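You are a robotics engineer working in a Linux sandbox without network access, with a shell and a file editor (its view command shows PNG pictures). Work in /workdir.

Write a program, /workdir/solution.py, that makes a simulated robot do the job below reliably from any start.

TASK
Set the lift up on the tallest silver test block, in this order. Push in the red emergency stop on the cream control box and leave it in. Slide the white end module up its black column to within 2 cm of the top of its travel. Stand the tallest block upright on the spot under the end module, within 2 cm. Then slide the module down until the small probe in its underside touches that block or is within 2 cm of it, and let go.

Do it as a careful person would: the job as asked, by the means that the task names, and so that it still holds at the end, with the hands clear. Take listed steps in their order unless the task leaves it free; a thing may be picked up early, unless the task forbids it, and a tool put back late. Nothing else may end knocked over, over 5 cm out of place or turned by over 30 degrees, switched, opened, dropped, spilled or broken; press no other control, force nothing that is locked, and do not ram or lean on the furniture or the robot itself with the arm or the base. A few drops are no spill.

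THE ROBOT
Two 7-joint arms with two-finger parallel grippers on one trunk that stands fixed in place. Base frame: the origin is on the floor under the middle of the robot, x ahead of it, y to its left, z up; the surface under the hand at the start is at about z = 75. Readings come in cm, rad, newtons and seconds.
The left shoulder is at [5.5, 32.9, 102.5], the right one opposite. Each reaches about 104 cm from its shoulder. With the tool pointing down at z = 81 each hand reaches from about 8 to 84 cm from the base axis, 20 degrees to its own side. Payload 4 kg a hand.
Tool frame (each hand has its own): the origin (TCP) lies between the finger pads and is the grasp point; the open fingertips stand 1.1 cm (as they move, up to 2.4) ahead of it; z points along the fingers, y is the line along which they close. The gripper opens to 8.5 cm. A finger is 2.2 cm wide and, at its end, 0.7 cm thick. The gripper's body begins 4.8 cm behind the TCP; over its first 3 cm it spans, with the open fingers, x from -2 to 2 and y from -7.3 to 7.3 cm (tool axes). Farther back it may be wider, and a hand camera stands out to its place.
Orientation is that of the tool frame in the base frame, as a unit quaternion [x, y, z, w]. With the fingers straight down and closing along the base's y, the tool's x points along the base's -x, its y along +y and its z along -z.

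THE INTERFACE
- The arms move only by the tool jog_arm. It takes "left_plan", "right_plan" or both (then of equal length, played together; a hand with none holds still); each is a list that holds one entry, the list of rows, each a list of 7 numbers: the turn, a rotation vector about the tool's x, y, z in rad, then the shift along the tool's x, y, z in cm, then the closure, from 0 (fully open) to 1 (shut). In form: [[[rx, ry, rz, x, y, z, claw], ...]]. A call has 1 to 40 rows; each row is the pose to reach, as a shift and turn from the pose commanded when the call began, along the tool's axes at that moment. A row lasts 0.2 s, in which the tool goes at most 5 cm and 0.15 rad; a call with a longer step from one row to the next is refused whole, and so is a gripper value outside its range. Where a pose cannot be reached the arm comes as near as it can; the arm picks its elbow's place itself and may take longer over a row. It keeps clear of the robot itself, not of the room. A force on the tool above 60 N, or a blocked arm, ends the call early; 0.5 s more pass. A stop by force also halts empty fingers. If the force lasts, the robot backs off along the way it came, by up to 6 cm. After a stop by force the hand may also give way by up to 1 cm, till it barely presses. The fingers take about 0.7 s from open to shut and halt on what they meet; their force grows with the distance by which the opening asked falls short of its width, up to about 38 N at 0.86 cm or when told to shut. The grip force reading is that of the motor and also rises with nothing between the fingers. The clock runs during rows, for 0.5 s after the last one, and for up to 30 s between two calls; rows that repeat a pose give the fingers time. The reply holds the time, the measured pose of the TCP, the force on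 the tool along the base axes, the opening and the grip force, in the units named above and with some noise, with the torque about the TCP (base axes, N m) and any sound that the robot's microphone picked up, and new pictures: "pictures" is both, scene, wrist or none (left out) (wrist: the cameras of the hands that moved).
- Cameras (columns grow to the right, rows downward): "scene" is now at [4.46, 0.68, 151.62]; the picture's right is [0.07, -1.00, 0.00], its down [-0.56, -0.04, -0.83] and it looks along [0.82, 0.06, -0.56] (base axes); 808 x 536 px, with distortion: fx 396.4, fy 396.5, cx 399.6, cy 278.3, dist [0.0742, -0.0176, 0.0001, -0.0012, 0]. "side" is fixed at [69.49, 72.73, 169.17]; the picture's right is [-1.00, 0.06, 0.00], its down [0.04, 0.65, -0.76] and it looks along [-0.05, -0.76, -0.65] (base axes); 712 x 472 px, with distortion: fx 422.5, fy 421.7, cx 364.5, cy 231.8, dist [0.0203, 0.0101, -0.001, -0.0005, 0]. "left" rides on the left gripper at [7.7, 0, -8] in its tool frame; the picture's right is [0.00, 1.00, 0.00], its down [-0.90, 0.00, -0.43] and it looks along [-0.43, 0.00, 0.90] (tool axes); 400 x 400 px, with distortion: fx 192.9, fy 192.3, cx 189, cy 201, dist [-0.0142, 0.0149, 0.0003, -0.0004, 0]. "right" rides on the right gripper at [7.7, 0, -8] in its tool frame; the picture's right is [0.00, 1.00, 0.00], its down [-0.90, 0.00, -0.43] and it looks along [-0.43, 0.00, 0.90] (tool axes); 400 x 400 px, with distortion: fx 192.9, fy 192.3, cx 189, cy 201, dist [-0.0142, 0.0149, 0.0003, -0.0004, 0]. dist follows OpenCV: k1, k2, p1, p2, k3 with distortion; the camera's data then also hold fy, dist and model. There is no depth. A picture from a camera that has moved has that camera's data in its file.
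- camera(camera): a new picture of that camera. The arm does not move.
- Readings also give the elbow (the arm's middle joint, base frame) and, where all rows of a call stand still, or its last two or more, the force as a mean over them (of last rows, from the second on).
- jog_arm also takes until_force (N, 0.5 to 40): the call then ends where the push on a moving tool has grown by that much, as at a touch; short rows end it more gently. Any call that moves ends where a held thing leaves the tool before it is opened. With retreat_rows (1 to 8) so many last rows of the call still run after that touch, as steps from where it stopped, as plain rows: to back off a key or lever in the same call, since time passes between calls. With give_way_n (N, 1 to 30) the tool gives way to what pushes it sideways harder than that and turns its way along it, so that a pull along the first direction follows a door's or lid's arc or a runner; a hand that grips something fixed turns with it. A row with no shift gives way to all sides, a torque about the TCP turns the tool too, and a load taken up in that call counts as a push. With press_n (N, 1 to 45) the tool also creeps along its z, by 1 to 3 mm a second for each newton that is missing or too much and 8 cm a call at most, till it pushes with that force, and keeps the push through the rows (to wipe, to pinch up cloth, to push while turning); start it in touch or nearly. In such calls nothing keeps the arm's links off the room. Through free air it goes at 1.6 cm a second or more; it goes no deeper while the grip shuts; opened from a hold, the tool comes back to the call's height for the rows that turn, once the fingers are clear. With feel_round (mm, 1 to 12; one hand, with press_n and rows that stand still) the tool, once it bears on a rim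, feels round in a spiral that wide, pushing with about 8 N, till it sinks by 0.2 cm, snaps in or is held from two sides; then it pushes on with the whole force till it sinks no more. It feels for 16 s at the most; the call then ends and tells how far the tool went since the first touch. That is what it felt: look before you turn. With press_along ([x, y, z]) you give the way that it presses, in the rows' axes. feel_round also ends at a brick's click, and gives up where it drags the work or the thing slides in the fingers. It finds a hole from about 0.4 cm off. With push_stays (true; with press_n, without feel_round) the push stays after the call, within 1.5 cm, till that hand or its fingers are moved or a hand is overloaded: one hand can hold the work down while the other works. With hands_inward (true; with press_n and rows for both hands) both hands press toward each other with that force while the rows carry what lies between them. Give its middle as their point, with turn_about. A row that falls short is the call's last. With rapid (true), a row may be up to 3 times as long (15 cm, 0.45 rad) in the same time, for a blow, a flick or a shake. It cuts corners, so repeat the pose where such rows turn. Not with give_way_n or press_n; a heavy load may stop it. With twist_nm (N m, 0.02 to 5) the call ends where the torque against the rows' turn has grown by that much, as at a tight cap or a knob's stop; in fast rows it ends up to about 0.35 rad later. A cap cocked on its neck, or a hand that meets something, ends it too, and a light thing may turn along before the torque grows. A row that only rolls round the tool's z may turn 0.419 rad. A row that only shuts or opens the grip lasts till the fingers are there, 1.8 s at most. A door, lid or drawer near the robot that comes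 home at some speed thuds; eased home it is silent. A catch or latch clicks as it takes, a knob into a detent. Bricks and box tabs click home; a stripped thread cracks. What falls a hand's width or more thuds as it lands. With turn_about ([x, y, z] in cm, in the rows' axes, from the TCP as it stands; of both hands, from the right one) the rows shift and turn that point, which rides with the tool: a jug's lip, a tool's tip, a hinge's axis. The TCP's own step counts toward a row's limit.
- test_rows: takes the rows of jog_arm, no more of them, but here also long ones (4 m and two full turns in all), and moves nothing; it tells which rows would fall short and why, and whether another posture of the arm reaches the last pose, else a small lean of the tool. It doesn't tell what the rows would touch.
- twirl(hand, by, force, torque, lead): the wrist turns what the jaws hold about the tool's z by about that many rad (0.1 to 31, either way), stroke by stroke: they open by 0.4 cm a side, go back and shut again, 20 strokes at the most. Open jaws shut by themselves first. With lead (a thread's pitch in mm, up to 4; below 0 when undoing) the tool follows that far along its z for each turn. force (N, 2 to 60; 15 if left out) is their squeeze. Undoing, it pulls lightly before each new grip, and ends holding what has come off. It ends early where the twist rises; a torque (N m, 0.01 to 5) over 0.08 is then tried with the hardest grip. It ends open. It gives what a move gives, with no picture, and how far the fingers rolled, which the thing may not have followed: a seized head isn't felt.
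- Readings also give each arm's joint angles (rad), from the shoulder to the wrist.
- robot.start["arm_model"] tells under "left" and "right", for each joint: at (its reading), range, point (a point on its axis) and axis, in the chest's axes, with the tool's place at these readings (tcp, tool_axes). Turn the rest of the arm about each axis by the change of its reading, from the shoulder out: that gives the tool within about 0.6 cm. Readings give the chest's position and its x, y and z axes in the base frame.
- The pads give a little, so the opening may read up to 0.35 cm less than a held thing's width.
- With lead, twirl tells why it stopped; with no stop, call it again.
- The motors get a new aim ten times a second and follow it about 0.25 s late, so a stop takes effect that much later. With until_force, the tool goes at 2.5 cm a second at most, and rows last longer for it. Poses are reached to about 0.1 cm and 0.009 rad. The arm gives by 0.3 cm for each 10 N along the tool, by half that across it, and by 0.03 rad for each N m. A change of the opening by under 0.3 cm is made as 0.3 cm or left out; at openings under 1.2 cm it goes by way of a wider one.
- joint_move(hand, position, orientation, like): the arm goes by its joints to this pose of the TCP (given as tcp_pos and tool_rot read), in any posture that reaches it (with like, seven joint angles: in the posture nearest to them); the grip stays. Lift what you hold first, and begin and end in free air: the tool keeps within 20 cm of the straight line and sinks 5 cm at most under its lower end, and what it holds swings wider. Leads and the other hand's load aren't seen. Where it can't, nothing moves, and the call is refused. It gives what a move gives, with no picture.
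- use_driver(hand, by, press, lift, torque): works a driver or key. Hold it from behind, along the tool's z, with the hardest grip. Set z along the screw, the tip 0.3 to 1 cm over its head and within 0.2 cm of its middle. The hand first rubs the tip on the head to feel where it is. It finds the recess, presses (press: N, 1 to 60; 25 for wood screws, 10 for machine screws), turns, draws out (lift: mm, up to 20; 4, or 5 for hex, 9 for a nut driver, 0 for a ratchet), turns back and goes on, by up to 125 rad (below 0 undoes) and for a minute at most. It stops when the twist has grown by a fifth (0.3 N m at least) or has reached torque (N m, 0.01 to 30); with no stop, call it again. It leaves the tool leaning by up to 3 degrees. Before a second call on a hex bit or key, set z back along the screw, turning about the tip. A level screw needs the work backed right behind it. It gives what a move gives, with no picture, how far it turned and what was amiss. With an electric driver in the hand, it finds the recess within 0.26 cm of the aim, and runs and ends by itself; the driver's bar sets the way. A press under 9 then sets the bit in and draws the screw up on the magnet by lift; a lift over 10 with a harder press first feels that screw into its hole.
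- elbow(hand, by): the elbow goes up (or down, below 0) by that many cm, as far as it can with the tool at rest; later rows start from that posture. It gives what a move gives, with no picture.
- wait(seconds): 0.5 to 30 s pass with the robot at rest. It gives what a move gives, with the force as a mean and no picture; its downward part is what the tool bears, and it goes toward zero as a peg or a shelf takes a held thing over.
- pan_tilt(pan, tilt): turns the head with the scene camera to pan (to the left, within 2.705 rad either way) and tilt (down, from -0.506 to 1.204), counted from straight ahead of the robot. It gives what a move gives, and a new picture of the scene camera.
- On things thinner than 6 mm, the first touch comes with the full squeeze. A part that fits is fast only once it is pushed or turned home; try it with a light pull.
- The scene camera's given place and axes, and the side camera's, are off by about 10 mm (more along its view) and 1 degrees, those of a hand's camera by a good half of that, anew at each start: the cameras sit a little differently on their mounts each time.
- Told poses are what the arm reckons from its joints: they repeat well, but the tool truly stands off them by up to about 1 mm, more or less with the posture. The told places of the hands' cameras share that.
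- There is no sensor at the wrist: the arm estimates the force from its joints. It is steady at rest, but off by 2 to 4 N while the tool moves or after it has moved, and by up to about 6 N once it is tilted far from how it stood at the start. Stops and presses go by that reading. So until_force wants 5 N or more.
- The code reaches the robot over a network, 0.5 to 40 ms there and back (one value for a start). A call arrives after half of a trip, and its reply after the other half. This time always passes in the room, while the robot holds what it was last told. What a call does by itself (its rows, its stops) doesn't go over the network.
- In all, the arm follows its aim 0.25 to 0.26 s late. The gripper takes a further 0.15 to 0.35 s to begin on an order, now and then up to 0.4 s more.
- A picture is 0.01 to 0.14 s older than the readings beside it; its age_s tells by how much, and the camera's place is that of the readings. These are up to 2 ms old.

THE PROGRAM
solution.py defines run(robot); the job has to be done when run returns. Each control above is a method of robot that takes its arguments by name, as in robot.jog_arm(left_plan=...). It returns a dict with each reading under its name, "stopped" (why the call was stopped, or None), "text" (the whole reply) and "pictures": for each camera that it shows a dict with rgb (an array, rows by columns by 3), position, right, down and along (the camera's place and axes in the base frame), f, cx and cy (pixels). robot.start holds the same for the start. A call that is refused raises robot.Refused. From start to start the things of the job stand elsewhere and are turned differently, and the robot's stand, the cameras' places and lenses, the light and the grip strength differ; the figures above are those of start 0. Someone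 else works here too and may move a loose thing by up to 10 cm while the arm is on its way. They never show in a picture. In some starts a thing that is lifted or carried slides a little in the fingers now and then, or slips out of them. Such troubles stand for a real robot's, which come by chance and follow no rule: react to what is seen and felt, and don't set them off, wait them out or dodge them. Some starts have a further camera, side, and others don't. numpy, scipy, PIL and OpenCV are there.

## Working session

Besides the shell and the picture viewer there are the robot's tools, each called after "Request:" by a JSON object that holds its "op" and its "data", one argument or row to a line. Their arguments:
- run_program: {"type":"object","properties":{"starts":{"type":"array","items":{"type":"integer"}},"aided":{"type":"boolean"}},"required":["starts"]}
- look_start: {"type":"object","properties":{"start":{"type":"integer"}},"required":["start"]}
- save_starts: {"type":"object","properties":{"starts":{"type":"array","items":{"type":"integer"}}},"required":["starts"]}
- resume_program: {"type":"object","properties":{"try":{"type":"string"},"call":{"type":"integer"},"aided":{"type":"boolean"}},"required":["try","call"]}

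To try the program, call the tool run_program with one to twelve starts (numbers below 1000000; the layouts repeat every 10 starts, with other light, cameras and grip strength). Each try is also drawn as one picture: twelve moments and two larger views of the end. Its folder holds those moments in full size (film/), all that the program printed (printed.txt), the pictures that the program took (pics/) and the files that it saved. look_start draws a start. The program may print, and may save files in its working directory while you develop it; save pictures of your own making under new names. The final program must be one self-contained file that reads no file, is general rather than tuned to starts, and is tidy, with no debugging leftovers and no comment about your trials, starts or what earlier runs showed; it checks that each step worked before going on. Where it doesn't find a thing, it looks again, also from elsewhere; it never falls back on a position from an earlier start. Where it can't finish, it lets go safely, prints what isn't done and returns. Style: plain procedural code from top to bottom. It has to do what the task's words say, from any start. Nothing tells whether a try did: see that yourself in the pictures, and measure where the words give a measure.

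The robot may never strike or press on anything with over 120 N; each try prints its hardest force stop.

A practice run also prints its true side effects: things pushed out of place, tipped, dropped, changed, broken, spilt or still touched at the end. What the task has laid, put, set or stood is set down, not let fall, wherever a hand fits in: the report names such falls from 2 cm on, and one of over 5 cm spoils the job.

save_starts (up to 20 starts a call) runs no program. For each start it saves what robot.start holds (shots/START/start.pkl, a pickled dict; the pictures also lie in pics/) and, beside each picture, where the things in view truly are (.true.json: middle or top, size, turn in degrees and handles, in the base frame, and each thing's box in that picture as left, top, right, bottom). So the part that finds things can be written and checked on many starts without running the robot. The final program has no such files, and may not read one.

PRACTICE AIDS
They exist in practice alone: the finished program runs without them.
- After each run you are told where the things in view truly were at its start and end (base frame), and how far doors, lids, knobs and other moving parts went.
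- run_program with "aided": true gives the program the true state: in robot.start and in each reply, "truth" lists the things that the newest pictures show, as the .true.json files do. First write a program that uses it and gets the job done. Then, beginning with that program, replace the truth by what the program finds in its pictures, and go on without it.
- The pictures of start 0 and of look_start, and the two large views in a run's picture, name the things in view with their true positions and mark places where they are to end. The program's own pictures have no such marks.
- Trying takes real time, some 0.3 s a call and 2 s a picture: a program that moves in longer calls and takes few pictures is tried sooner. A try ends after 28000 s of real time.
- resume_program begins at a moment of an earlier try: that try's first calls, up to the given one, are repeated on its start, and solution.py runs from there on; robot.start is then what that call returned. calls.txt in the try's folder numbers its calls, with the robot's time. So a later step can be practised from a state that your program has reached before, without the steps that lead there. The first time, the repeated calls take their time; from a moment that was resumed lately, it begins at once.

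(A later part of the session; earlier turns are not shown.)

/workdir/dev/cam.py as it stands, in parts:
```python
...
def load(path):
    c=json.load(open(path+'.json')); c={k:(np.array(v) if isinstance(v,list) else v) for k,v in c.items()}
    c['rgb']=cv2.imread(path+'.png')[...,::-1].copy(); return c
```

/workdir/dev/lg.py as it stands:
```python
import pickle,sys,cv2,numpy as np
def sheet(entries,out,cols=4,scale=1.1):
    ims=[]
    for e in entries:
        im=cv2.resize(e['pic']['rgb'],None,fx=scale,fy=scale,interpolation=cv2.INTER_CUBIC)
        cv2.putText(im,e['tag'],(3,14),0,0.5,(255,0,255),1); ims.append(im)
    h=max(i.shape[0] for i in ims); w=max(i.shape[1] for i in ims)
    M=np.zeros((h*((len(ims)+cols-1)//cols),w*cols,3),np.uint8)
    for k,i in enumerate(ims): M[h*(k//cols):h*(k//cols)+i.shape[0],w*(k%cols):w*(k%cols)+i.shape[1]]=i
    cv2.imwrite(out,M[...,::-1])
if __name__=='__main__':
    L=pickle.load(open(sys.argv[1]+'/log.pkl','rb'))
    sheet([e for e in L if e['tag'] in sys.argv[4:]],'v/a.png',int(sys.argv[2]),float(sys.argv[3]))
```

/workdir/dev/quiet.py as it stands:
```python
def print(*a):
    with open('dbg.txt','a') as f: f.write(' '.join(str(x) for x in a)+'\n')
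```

```bash
cd /workdir; cat dev/base.py; python3 dev/lg.py runs/008_start2 2 1.0 head; grep -n -i -E "MOVED|stop|slip|left the" runs/008_start2/dbg.txt | cut -c1-300; tail -32 runs/008_start2/dbg.txt | cut -c1-330
```

```text
import numpy as np, cv2, json, pickle
from scipy.spatial.transform import Rotation as Rot, Slerp
from scipy.optimize import least_squares

def tool_frame(az, pitch, roll=0.0):
    """z points to azimuth az, pitch below the horizon; camera on top at roll 0"""
    z=np.array([np.cos(az)*np.cos(pitch),np.sin(az)*np.cos(pitch),-np.sin(pitch)])
    x=np.array([np.cos(az)*np.sin(pitch),np.sin(az)*np.sin(pitch),np.cos(pitch)])
    return np.column_stack([x,np.cross(z,x),z])@Rot.from_rotvec([0,0,roll]).as_matrix()

def fk(m,q,chest=np.array([0,0,102.48])):
    R=np.eye(3); t=np.zeros(3); pts=[]; axs=[]
    for p,a,d in zip(np.array(m['point']),np.array(m['axis']),np.array(q)-m['at']):
        pts.append(R@p+t+chest); axs.append(R@a)
        Ri=Rot.from_rotvec(a/np.linalg.norm(a)*d).as_matrix()
        t=t+R@(p-Ri@p); R=R@Ri
    return R@np.array(m['tcp'])+t+chest, R@np.array(m['tool_axes']).T, np.array(pts)

def ik(m,p,R,q0,w=0.02):
    lo,hi=np.array(m['range']).T
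    def res(q):
        pp,RR,_=fk(m,q)
        return np.r_[pp-p,30*Rot.from_matrix(RR@R.T).as_rotvec(),w*(q-q0)]
    r=least_squares(res,np.clip(q0,lo+.06,hi-.06),bounds=(lo+.05,hi-.05))
    return r.x,np.linalg.norm(r.fun[:6])
10:jog off=0.003 left t 64.6 [70.12, 25.32, 84.35] F [-1.4, 0.0, 2.5] w 0.0 13.9 elb [40.78, 29.41, 125.8] q [0.12, 0.98, 0.0, 0.93, -0.0, 1.23, 0.0] click stopped in row 12 (left hand): the force on the tool changed by as much as was asked; the commanded pose now lies on the row's line, as far alon
45:jog off=0.006 right t 179.9 [94.82, -11.59, 84.47] F [-4.7, 4.4, 3.1] w 3.68 23.6 elb [44.61, -26.81, 118.01] q [0.17, 1.2, -0.16, 1.0, 2.52, 0.13, -2.39]  stopped in row 7 (right hand): the force on the tool changed by as much as was asked; the commanded pose now lies on the row's line, as far a
jog off=0.024 right t 142.4 [94.62, -11.45, 123.47] F [-3.8, 2.3, 1.5] w 8.52 0.2 elb [32.3, -8.4, 124.2] q [0.78, 1.01, 1.1, 0.92, 0.26, 0.08, -1.12]  
jog off=0.004 right t 143.6 [85.51, -10.61, 125.03] F [-2.8, 2.0, 0.3] w 8.52 0.1 elb [23.61, -3.3, 126.61] q [1.07, 0.95, 1.34, 1.31, 0.22, -0.07, -1.13]  
jog off=0.001 right t 144.9 [76.56, -9.7, 125.1] F [-3.4, 3.2, 1.5] w 8.52 0.1 elb [15.01, -0.5, 127.61] q [1.33, 0.92, 1.51, 1.59, 0.19, -0.13, -1.1]  
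swing True right t 149.9 [72.77, -9.3, 103.54] F [-3.0, 2.8, 1.2] w 8.52 0.0 elb [30.5, -14.99, 131.5] q [0.65, 0.81, 0.02, 1.86, -0.8, -1.22, 0.32]  
swing True right t 155.4 [76.47, -23.9, 103.46] F [-4.8, 2.4, 1.6] w 8.52 0.1 elb [36.3, -39.4, 131.02] q [-0.19, 0.83, -0.01, 1.83, 0.84, -1.23, -0.35]  
swing True right t 163.0 [40.21, 5.86, 98.19] F [-1.4, 1.1, 0.3] w 8.52 0.2 elb [4.7, -10.6, 138.1] q [1.65, 0.56, 0.38, 1.95, 1.21, 0.9, -2.31]  
jog off=0.004 right t 164.6 [45.29, 5.48, 86.19] F [-2.1, 2.2, 0.4] w 8.52 0.0 elb [6.41, -0.81, 129.59] q [1.58, 0.86, 0.45, 1.97, 1.47, 0.68, -2.71]  
jog off=0.003 right t 166.3 [52.23, 5.28, 82.2] F [-3.2, 2.3, 0.4] w 8.52 0.0 elb [11.0, 2.1, 125.21] q [1.44, 0.99, 0.5, 1.88, 1.64, 0.58, -2.83]  
jog off=0.004 right t 167.9 [52.21, 5.26, 82.21] F [-3.5, 2.2, 0.7] w 3.6 24.5 elb [11.0, 2.1, 125.21] q [1.45, 0.99, 0.5, 1.88, 1.65, 0.58, -2.84]  
wait right t 168.9 [52.22, 5.26, 82.21] F [-3.6, 2.2, 0.4] w 3.6 23.8 elb [11.0, 2.1, 125.21] q [1.44, 0.99, 0.5, 1.88, 1.65, 0.58, -2.84]  
jog off=0.001 right t 170.2 [52.18, 5.24, 84.21] F [-2.3, 1.6, -5.3] w 3.6 23.6 elb [10.89, 0.92, 126.9] q [1.44, 0.94, 0.5, 1.89, 1.61, 0.58, -2.77]  
wait right t 171.2 [52.18, 5.25, 84.19] F [-2.4, 1.6, -5.4] w 3.6 23.9 elb [10.89, 0.92, 126.9] q [1.45, 0.94, 0.5, 1.89, 1.61, 0.58, -2.77]  
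jog off=0.009 right t 178.0 [94.74, -11.57, 84.47] F [-6.5, 3.6, 5.0] w 3.68 23.1 elb [44.49, -26.51, 118.09] q [0.18, 1.19, -0.14, 1.0, 2.52, 0.12, -2.41]  
{'name': 'tall test block', 'centre': [93.5, -11.8, 80.6], 'size': [3.6, 3.6, 11.0], 'yaw': 13.0, 'tilt': 2, 'foot_top_z': [75.0, 86.1]}
jog off=0.006 right t 179.9 [94.82, -11.59, 84.47] F [-4.7, 4.4, 3.1] w 3.68 23.6 elb [44.61, -26.81, 118.01] q [0.17, 1.2, -0.16, 1.0, 2.52, 0.13, -2.39]  stopped in row 7 (right hand): the force on the tool changed by as much as was asked; the commanded pose now lies on the row's line, as far along as the tool got
jog off=0.005 right t 182.3 [94.83, -11.64, 84.49] F [-4.0, 3.1, 0.1] w 8.52 0.0 elb [44.6, -26.9, 117.98] q [0.17, 1.2, -0.16, 1.0, 2.52, 0.13, -2.39]  
jog off=0.002 right t 184.1 [88.08, -13.16, 88.49] F [-1.9, 2.5, 0.5] w 8.52 0.1 elb [41.71, -31.4, 124.81] q [0.06, 1.02, -0.34, 1.34, 2.63, 0.3, -2.4]  
jog off=0.002 right t 186.0 [78.33, -15.47, 100.4] F [-3.4, 1.8, 0.6] w 8.52 0.1 elb [31.19, -33.31, 136.19] q [0.01, 0.65, -0.35, 1.68, 2.53, 0.26, -2.39]  
{'name': 'tall test block', 'centre': [93.5, -11.8, 80.5], 'size': [3.6, 3.6, 11.0], 'yaw': 13.0, 'tilt': 0, 'foot_top_z': [75.0, 86.0]}
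swing True right t 196.0 [76.68, -9.72, 123.42] F [-2.1, 3.3, 0.9] w 8.52 0.1 elb [15.51, -2.9, 130.41] q [1.3, 0.83, 1.33, 1.61, -0.61, -0.21, -0.2]  
jog off=0.005 right t 197.5 [85.67, -10.52, 123.47] F [-4.4, 2.4, 1.8] w 8.52 0.1 elb [23.91, -4.2, 127.4] q [1.04, 0.92, 1.23, 1.32, -0.62, -0.11, -0.23]  
jog off=0.002 right t 201.7 [94.67, -11.52, 123.47] F [-4.5, 2.4, 1.5] w 8.52 0.0 elb [32.49, -6.61, 121.79] q [0.81, 1.08, 1.28, 0.94, -0.7, 0.08, -0.31]  
jog off=0.007 right t 203.5 [94.65, -11.42, 123.44] F [-2.2, 5.2, 1.6] w 6.96 24.2 elb [32.49, -6.8, 122.0] q [0.81, 1.07, 1.26, 0.94, -0.69, 0.07, -0.3]  
jog off=0.014 right t 212.4 [94.59, -11.45, 103.29] F [-0.7, 2.2, 9.6] w 6.96 23.8 elb [34.2, -3.21, 111.9] q [0.84, 1.33, 1.14, 1.14, -0.82, -0.3, -0.34]  
jog off=0.017 right t 215.9 [94.6, -11.45, 100.29] F [-3.9, 0.8, 9.9] w 6.96 23.4 elb [34.51, -2.91, 109.69] q [0.83, 1.38, 1.14, 1.13, -0.86, -0.33, -0.34]  
{'name': 'end module', 'centre': [111.2, -13.1, 98.2], 'handles': [[94.8, -11.5, 98.7]], 'moves': 'slides', 'axis': [0.0, 0.0, 1.0], 'now': 5.17, 'shut_open': [0.0, 28.0]} {'name': 'probe plunger', 'centre': [94.8, -11.5, 110.6], 'moves': 'slides', 'axis': [0.0, 0.0, 1.0], 'now': -0.0, 'shut_open': [0.0, 0.5]}
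jog off=0.016 right t 217.9 [94.6, -11.45, 100.26] F [-4.3, 1.9, 1.5] w 8.52 0.2 elb [34.51, -2.91, 109.69] q [0.84, 1.39, 1.14, 1.13, -0.85, -0.33, -0.35]  
jog off=0.001 right t 219.2 [84.64, -10.56, 99.51] F [-2.5, 2.7, 0.5] w 8.52 0.1 elb [27.51, 1.11, 114.4] q [1.03, 1.27, 1.05, 1.53, -0.73, -0.52, -0.42]  
swing True right t 221.9 [72.86, -9.35, 97.54] F [-2.7, 1.4, 0.3] w 8.52 0.0 elb [27.7, -9.9, 130.19] q [0.83, 0.85, 0.31, 1.85, -0.86, -0.91, 0.18]  
jog off=0.003 right t 223.1 [72.96, -9.38, 89.45] F [-3.2, 2.4, 2.3] w 8.52 0.0 elb [31.6, -5.69, 121.69] q [0.83, 1.09, 0.3, 1.82, -0.82, -1.12, 0.0]  
jog off=0.006 right t 225.1 [66.92, -8.75, 107.53] F [-2.2, 1.4, 0.0] w 8.52 0.1 elb [20.4, -12.9, 136.52] q [0.97, 0.62, 0.34, 1.98, -0.96, -0.97, 0.32]  
swing True right t 231.9 [44.97, -52.01, 114.0] F [-1.7, 1.3, -0.6] w 8.52 0.0 elb [6.58, -33.99, 144.52] q [-0.54, 0.02, 0.29, 1.72, -0.59, 1.17, 1.27]  
```

View /workdir/v/a.png

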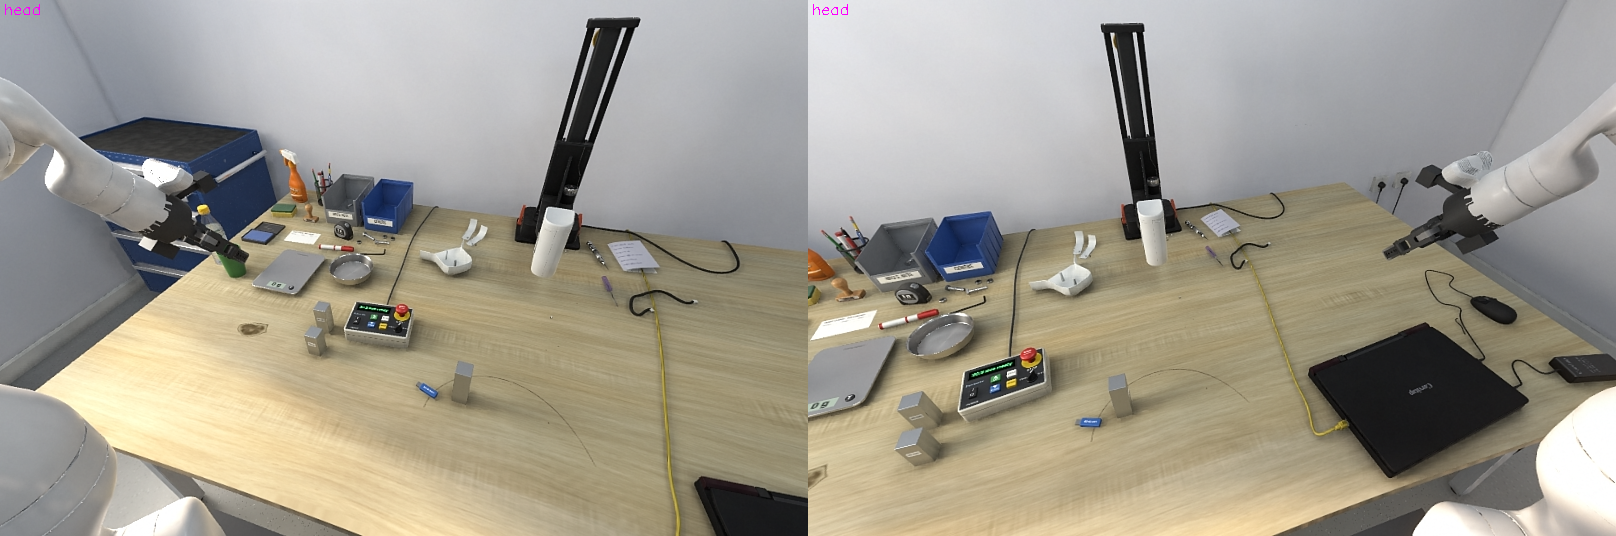

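```bash
cd /workdir; python3 dev/lg.py runs/008_start2 4 1.1 pick_far pick_near pick_held carried released placed_near placed_far gap; cp v/a.png v/b.png; python3 dev/lg.py runs/008_start9 4 1.1 pick_far pick_near pick_held carried released placed_near placed_far gap; sed -n 36,50p runs/008_start9/dbg.txt | cut -c1-250
```

```text
swing True right t 163.8 [50.46, -2.39, 98.2] F [1.4, -0.7, -2.1] w 8.5 0.0 elb [11.21, -14.49, 139.9] q [1.33, 0.47, 0.38, 2.13, -1.46, -0.68, 0.63]  
jog off=0.003 right t 165.3 [55.67, -2.4, 86.17] F [1.9, -2.6, -2.1] w 8.5 0.0 elb [19.1, -5.4, 131.4] q [1.15, 0.81, 0.31, 2.09, -1.04, -0.72, 0.13]  
jog off=0.003 right t 167.0 [62.44, -2.43, 82.16] F [-0.5, 0.2, -0.8] w 8.5 0.2 elb [24.59, -4.41, 127.1] q [1.01, 0.94, 0.31, 1.94, -0.91, -0.67, 0.08]  
jog off=0.003 right t 168.9 [62.43, -2.39, 82.29] F [0.2, -0.3, -1.7] w 3.59 21.1 elb [24.51, -4.39, 127.19] q [1.01, 0.94, 0.31, 1.94, -0.92, -0.67, 0.08]  
wait right t 169.9 [62.43, -2.39, 82.29] F [0.3, -0.5, -1.6] w 3.59 20.8 elb [24.51, -4.39, 127.19] q [1.01, 0.94, 0.31, 1.94, -0.92, -0.67, 0.08]  
jog off=0.003 right t 171.2 [62.44, -2.41, 84.21] F [2.1, -2.6, -7.8] w 3.59 20.3 elb [23.59, -5.22, 128.68] q [1.02, 0.89, 0.33, 1.94, -0.94, -0.64, 0.12]  
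wait right t 172.2 [62.46, -2.4, 84.22] F [2.0, -2.4, -7.9] w 3.59 20.8 elb [23.59, -5.22, 128.68] q [1.02, 0.89, 0.33, 1.94, -0.94, -0.64, 0.13]  
jog off=0.002 right t 177.3 [94.73, -11.63, 84.37] F [-1.8, 0.0, 2.0] w 3.74 20.4 elb [44.1, -24.79, 118.2] q [0.23, 1.19, -0.02, 1.01, -0.08, -0.1, 0.1]  
{'name': 'tall test block', 'centre': [93.2, -12.1, 80.6], 'size': [3.6, 3.6, 11.0], 'yaw': -165.0, 'tilt': 3, 'foot_top_z': [75.0, 86.2]}
jog off=0.009 right t 179.2 [94.82, -11.63, 84.38] F [1.3, 0.8, 0.3] w 3.74 19.9 elb [44.19, -24.7, 118.21] q [0.23, 1.19, -0.02, 1.01, -0.08, -0.12, 0.1]  stopped in row 7 (right hand): the force on the tool changed by as much as was asked; the comm
jog off=0.013 right t 181.1 [94.84, -11.59, 84.39] F [0.6, 1.2, -2.7] w 8.5 0.1 elb [44.2, -24.71, 118.12] q [0.23, 1.19, -0.02, 1.01, -0.08, -0.12, 0.1]  
jog off=0.005 right t 182.9 [88.09, -13.19, 88.42] F [1.6, 1.1, -2.1] w 8.5 0.0 elb [40.39, -25.91, 125.69] q [0.22, 0.99, -0.03, 1.36, -0.07, -0.25, 0.1]  
jog off=0.003 right t 184.6 [78.28, -15.51, 100.33] F [2.0, -0.9, -1.7] w 8.5 0.1 elb [29.8, -28.5, 136.9] q [0.21, 0.61, -0.04, 1.69, -0.08, -0.21, 0.09]  
{'name': 'tall test block', 'centre': [93.0, -12.1, 80.5], 'size': [3.6, 3.6, 11.0], 'yaw': -166.0, 'tilt': 0, 'foot_top_z': [75.0, 86.0]}
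swing True right t 188.8 [76.69, -9.6, 123.54] F [2.6, -2.2, -3.6] w 8.5 0.1 elb [15.4, -3.3, 130.71] q [1.3, 0.82, 1.32, 1.61, -0.66, -0.21, -0.15]  
```

View /workdir/v/b.png

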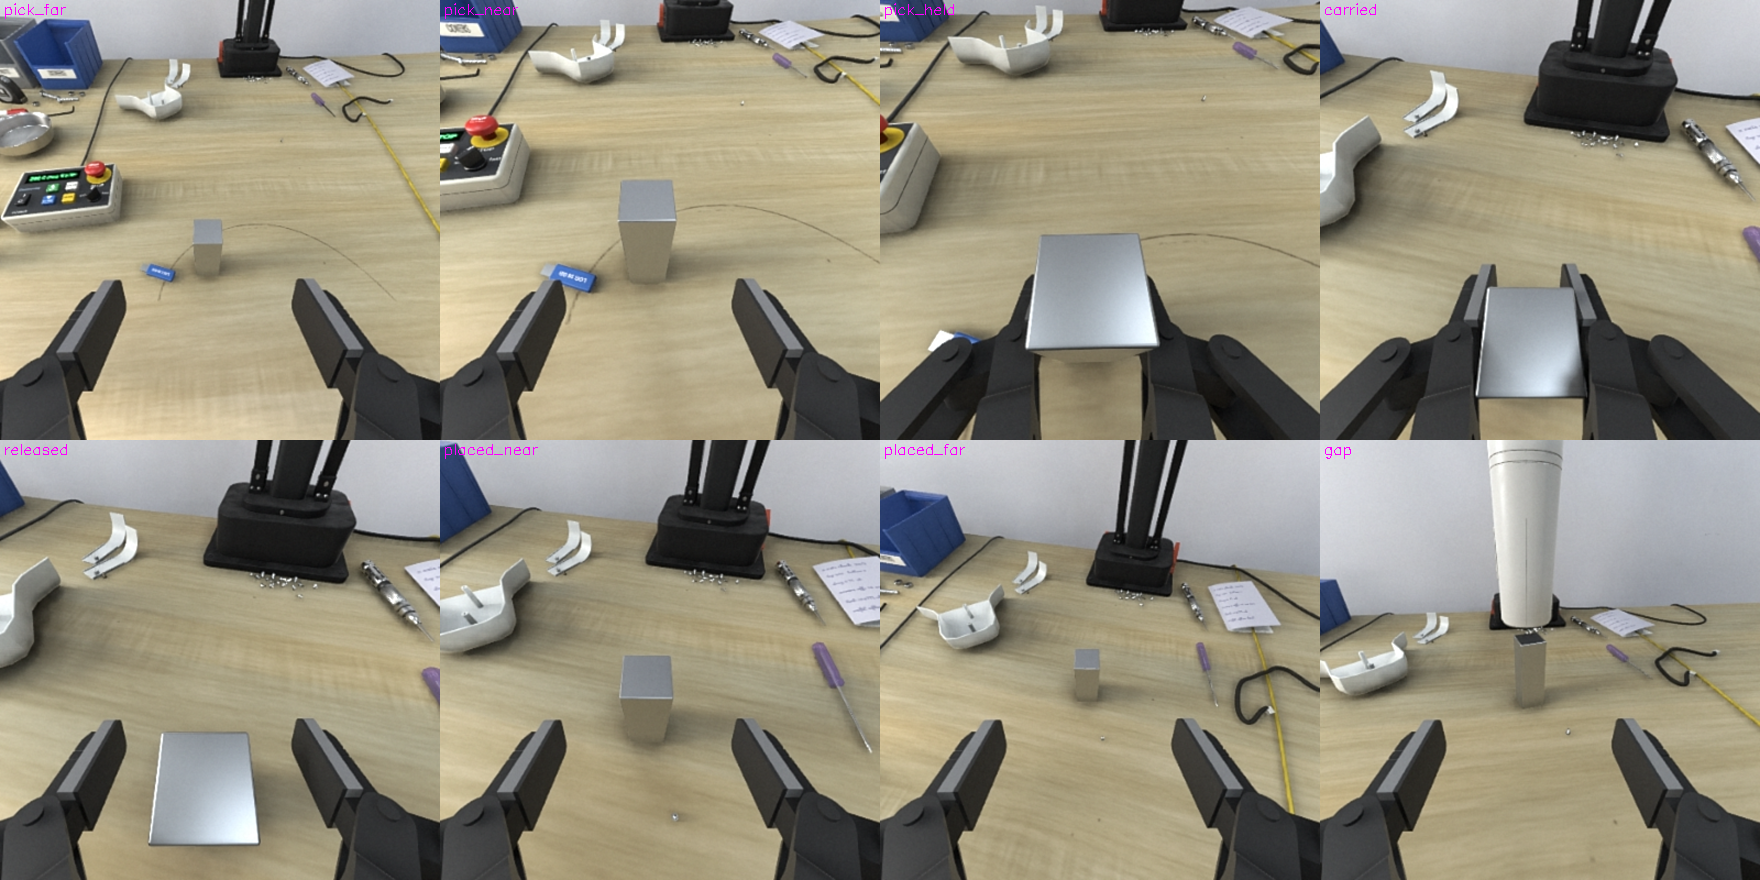

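View /workdir/v/a.png

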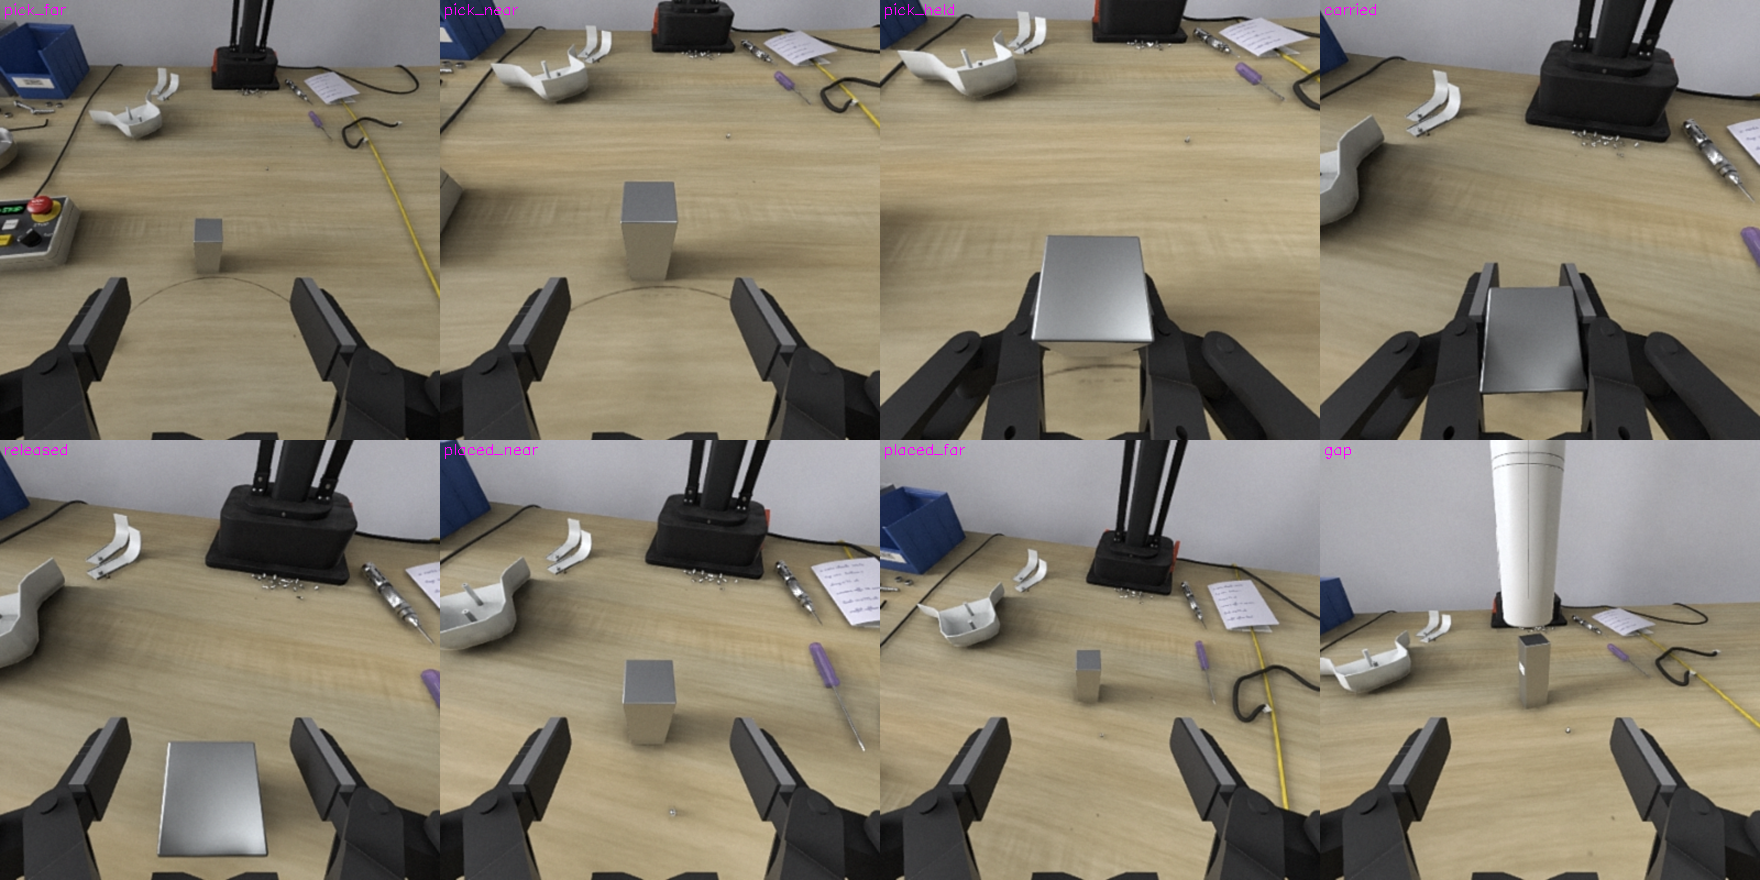

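```bash
cd /workdir; python3 dev/lg.py runs/008_start3 4 1.1 park others stop stop_near stop_near_after tall module; cp v/a.png v/b.png; python3 dev/lg.py runs/008_start3 4 1.1 module_front module_near module_held module_top top_near under under2 top_front down down_near final gap
```

```text
(no output)
```

View /workdir/v/b.png

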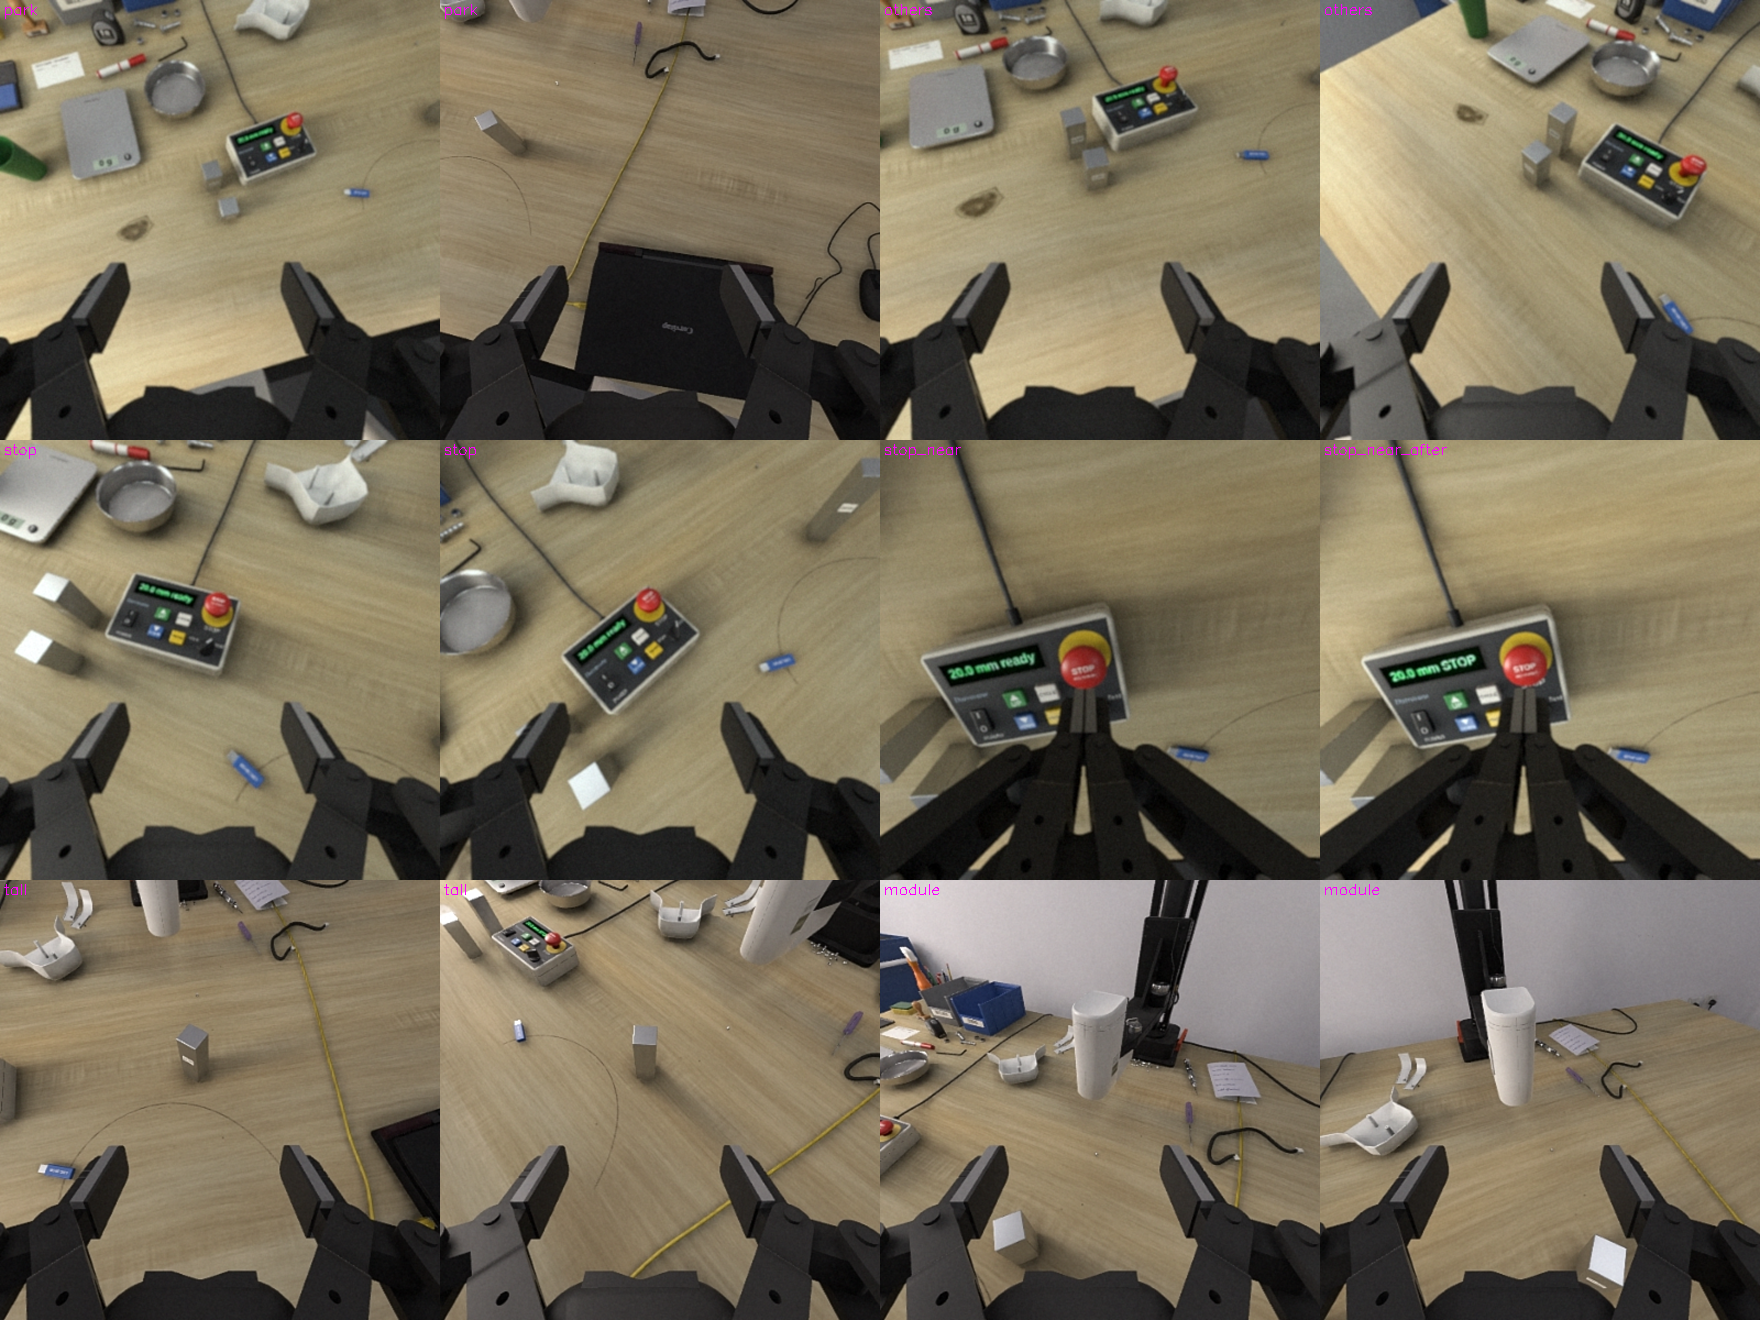

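View /workdir/v/a.png

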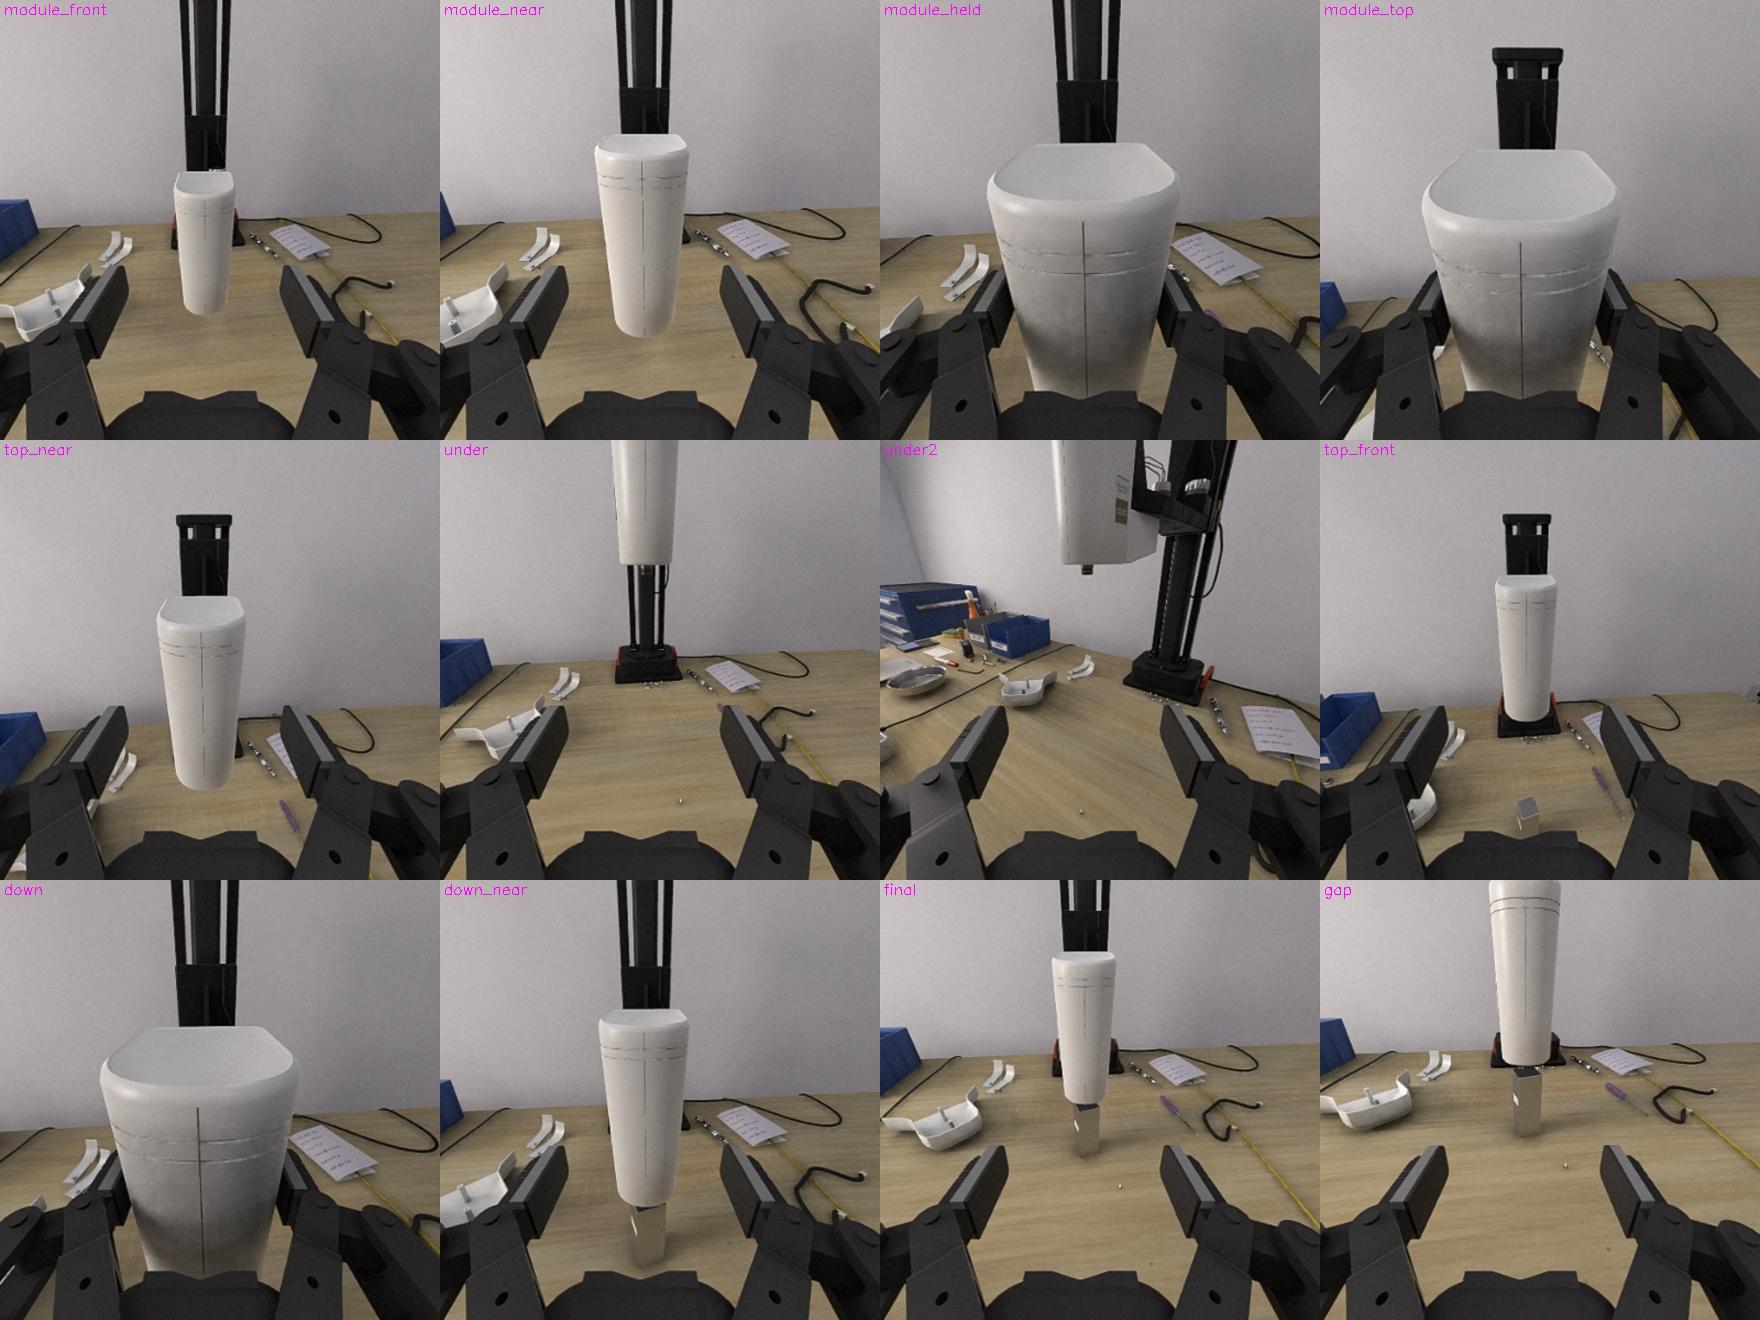

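```bash
cd /workdir; grep -l MOVED runs/*/dbg.txt; cat > dev/z1.py <<'E'
import pickle,cv2,numpy as np,sys
def crops(items,out,cols):
    ims=[]
    for run,tag,k,(x0,y0,x1,y1),s in items:
        L=pickle.load(open(f'runs/{run}/log.pkl','rb')); e=[e for e in L if e['tag']==tag][k]
        ims.append(cv2.resize(e['pic']['rgb'][y0:y1,x0:x1],None,fx=s,fy=s,interpolation=cv2.INTER_CUBIC))
    h=max(i.shape[0] for i in ims); w=max(i.shape[1] for i in ims)
    M=np.zeros((h*((len(ims)+cols-1)//cols),w*cols,3),np.uint8)
    for k,i in enumerate(ims): M[h*(k//cols):h*(k//cols)+i.shape[0],w*(k%cols):w*(k%cols)+i.shape[1]]=i
    cv2.imwrite(out,M[...,::-1])
r='008_start3'
crops([(r,'module',0,(150,80,260,220),4),(r,'module',1,(120,80,230,220),4),(r,'under2',0,(150,0,260,140),4),(r,'module_near',0,(110,110,257,310),2.8),
(r,'tall',0,(30,220,140,360),4),(r,'tall',0,(235,220,345,360),4),(r,'others',0,(30,220,140,360),4),(r,'gap',0,(130,100,240,240),4)],'v/a.png',4)
E
python3 dev/z1.py; python3 - <<'E'
import pickle
L=pickle.load(open('/workdir/runs/008_start3/log.pkl','rb'))
for k,v in L[-1]['truth'].items(): print(k,{a:b for a,b in v.items() if a!='name'})
print({k:v for k,v in L[0]['pic'].items() if k!='rgb'})
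E
```

```text
emergency stop {'centre': [70.1, 25.3, 80.8], 'handles': [[70.1, 25.3, 81.5]], 'moves': 'slides', 'axis': [0.0, 0.0, -1.0], 'now': 0.7, 'shut_open': [0.0, 0.7]}
end module {'centre': [111.2, -13.1, 98.1], 'handles': [[94.8, -11.5, 98.6]], 'moves': 'slides', 'axis': [0.0, 0.0, 1.0], 'now': 5.05, 'shut_open': [0.0, 28.0]}
tall test block {'centre': [94.8, -11.5, 80.5], 'size': [3.6, 3.6, 11.0], 'yaw': -166.0, 'tilt': 0, 'foot_top_z': [75.0, 86.0]}
spot under the end module {'top': [94.8, -11.5, 75.0], 'size': [6.0, 6.0], 'yaw': -90.0}
network plug {'centre': [33.4, -40.8, 76.2], 'size': [1.4, 1.1, 4.4], 'yaw': -174.0, 'tilt': 90, 'foot_top_z': [75.7, 76.8]}
short test block {'centre': [55.0, 45.0, 78.7], 'size': [3.6, 3.6, 7.5], 'yaw': -93.0, 'tilt': 0, 'foot_top_z': [75.0, 82.5]}
down button {'centre': [63.8, 32.3, 79.8], 'handles': [[63.8, 32.3, 80.3]], 'moves': 'slides', 'axis': [0.0, 0.0, -1.0], 'now': -0.0, 'shut_open': [0.0, 0.3]}
probe button {'centre': [64.1, 29.0, 79.8], 'handles': [[64.1, 29.0, 80.3]], 'moves': 'slides', 'axis': [0.0, 0.0, -1.0], 'now': -0.0, 'shut_open': [0.0, 0.3]}
power switch {'centre': [64.2, 36.8, 79.8], 'handles': [[64.4, 36.9, 80.2]], 'moves': 'turns', 'axis': [-0.1, 0.99, 0.0], 'pivot': [64.2, 36.8, 79.6], 'now': 20.0, 'shut_open': [0.0, 20.0]}
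speed dial {'centre': [64.2, 24.7, 80.4], 'handles': [[64.2, 24.7, 81.0]], 'moves': 'turns', 'axis': [0.0, 0.0, -1.0], 'pivot': [64.2, 24.7, 79.6], 'now': 70.0, 'shut_open': [0.0, 70.0]}
laptop lid {'centre': [36.5, -60.9, 78.5], 'handles': [[24.2, -62.3, 78.5]], 'moves': 'turns', 'axis': [-0.11, 0.99, 0.0], 'pivot': [48.7, -59.5, 78.1], 'now': -0.0, 'shut_open': [-1.0, 135.0]}
middle test block {'centre': [63.0, 46.5, 79.5], 'size': [3.6, 3.6, 9.0], 'yaw': -88.0, 'tilt': 0, 'foot_top_z': [75.0, 84.0]}
up button {'centre': [66.6, 32.6, 79.8], 'handles': [[66.6, 32.6, 80.3]], 'moves': 'slides', 'axis': [0.0, 0.0, -1.0], 'now': -0.0, 'shut_open': [0.0, 0.3]}
cycle button {'centre': [67.0, 29.3, 79.8], 'handles': [[67.0, 29.3, 80.3]], 'moves': 'slides', 'axis': [0.0, 0.0, -1.0], 'now': -0.0, 'shut_open': [0.0, 0.3]}
laptop {'centre': [36.9, -60.8, 76.8], 'size': [38.6, 26.2, 3.6], 'yaw': -84.0, 'tilt': 0, 'foot_top_z': [75.0, 78.5]}
network plug tab {'centre': [33.4, -40.9, 77.0], 'handles': [[33.3, -40.5, 77.2]], 'moves': 'turns', 'axis': [-0.99, -0.11, 0.0], 'pivot': [33.5, -41.7, 76.7], 'now': -0.0, 'shut_open': [0.0, 14.0]}
jog box {'centre': [67.8, 31.1, 77.3], 'size': [18.0, 13.6, 4.6], 'yaw': -84.0, 'tilt': 0, 'foot_top_z': [75.0, 79.6]}
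usb stick {'centre': [51.4, 13.3, 75.4], 'size': [1.8, 0.8, 5.6], 'yaw': -20.0, 'tilt': 90, 'foot_top_z': [75.0, 75.8]}
screw dish {'centre': [88.0, 49.0, 77.1], 'size': [15.0, 14.6, 4.2], 'yaw': -90.0, 'tilt': 0, 'foot_top_z': [75.0, 79.2]}
plastic cover shell {'centre': [105.4, 19.2, 77.3], 'size': [18.7, 18.8, 4.7], 'yaw': -90.0, 'tilt': 0, 'foot_top_z': [75.0, 79.7]}
small screwdriver {'centre': [103.0, -33.7, 75.7], 'size': [14.5, 1.6, 1.4], 'yaw': -172.0, 'tilt': 0, 'foot_top_z': [75.0, 76.4]}
carriage lock knob {'centre': [124.8, -17.1, 101.2], 'handles': [[124.8, -17.1, 101.6]], 'moves': 'turns', 'axis': [0.0, 0.0, -1.0], 'pivot': [124.8, -17.1, 101.1], 'now': 0.0, 'shut_open': [0.0, 90.0]}
harness connector {'centre': [97.3, -43.7, 75.4], 'size': [1.2, 1.0, 0.8], 'yaw': -152.0, 'tilt': 0, 'foot_top_z': [75.0, 75.8]}
wiring harness {'centre': [101.8, -44.6, 75.5], 'corners': [[107.4, -48.7, 75.5], [99.3, -38.8, 75.4], [94.1, -39.4, 75.4], [104.9, -55.8, 75.4]], 'top_z': 76.0}
network cable {'centre': [109.9, -37.3, 70.1], 'corners': [[147.3, -44.8, 71.8], [150.3, -16.6, 75.0], [33.2, -34.5, 75.5], [33.1, -38.7, 76.2]], 'top_z': 78.4}
curved trim cover {'centre': [122.4, 10.7, 77.1], 'size': [2.9, 9.9, 4.1], 'yaw': -117.0, 'tilt': 0, 'foot_top_z': [75.0, 79.1]}
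precision screwdriver {'centre': [122.4, -32.2, 75.8], 'size': [16.6, 1.8, 1.8], 'yaw': -163.0, 'tilt': 9, 'foot_top_z': [74.7, 77.0]}
probe plunger {'centre': [94.8, -11.5, 110.6], 'moves': 'slides', 'axis': [0.0, 0.0, 1.0], 'now': -0.0, 'shut_open': [0.0, 0.5]}
small screw {'centre': [85.9, -16.1, 75.4], 'size': [0.6, 0.6, 0.9], 'yaw': -90.0, 'tilt': 0, 'foot_top_z': [75.0, 75.9]}
folded note {'centre': [125.0, -43.1, 75.9], 'corners': [[133.8, -46.7, 75.0], [131.9, -36.4, 75.4], [116.1, -39.4, 75.4], [118.0, -49.7, 75.0]], 'top_z': 77.5, 'own_corners': [[118.0, -49.7, 75.0], [118.0, -49.4, 77.5], [133.8, -46.4, 77.5], [133.8, -46.7, 75.0]], 'lies_open': 0.52}
{'position': array([ 46.63,  51.67, 124.96]), 'right': array([-0.2565, -0.9665,  0.0022]), 'down': array([-0.954 ,  0.2529, -0.1611]), 'along': array([ 0.1551, -0.0434, -0.9869]), 'f': 192.9, 'cx': 189.0, 'cy': 201.0, 'fy': 192.3, 'dist': array([-0.0142,  0.0149,  0.0003, -0.0004,  0.    ]), 'model': 'radial', 'age_s': 0.096}
```

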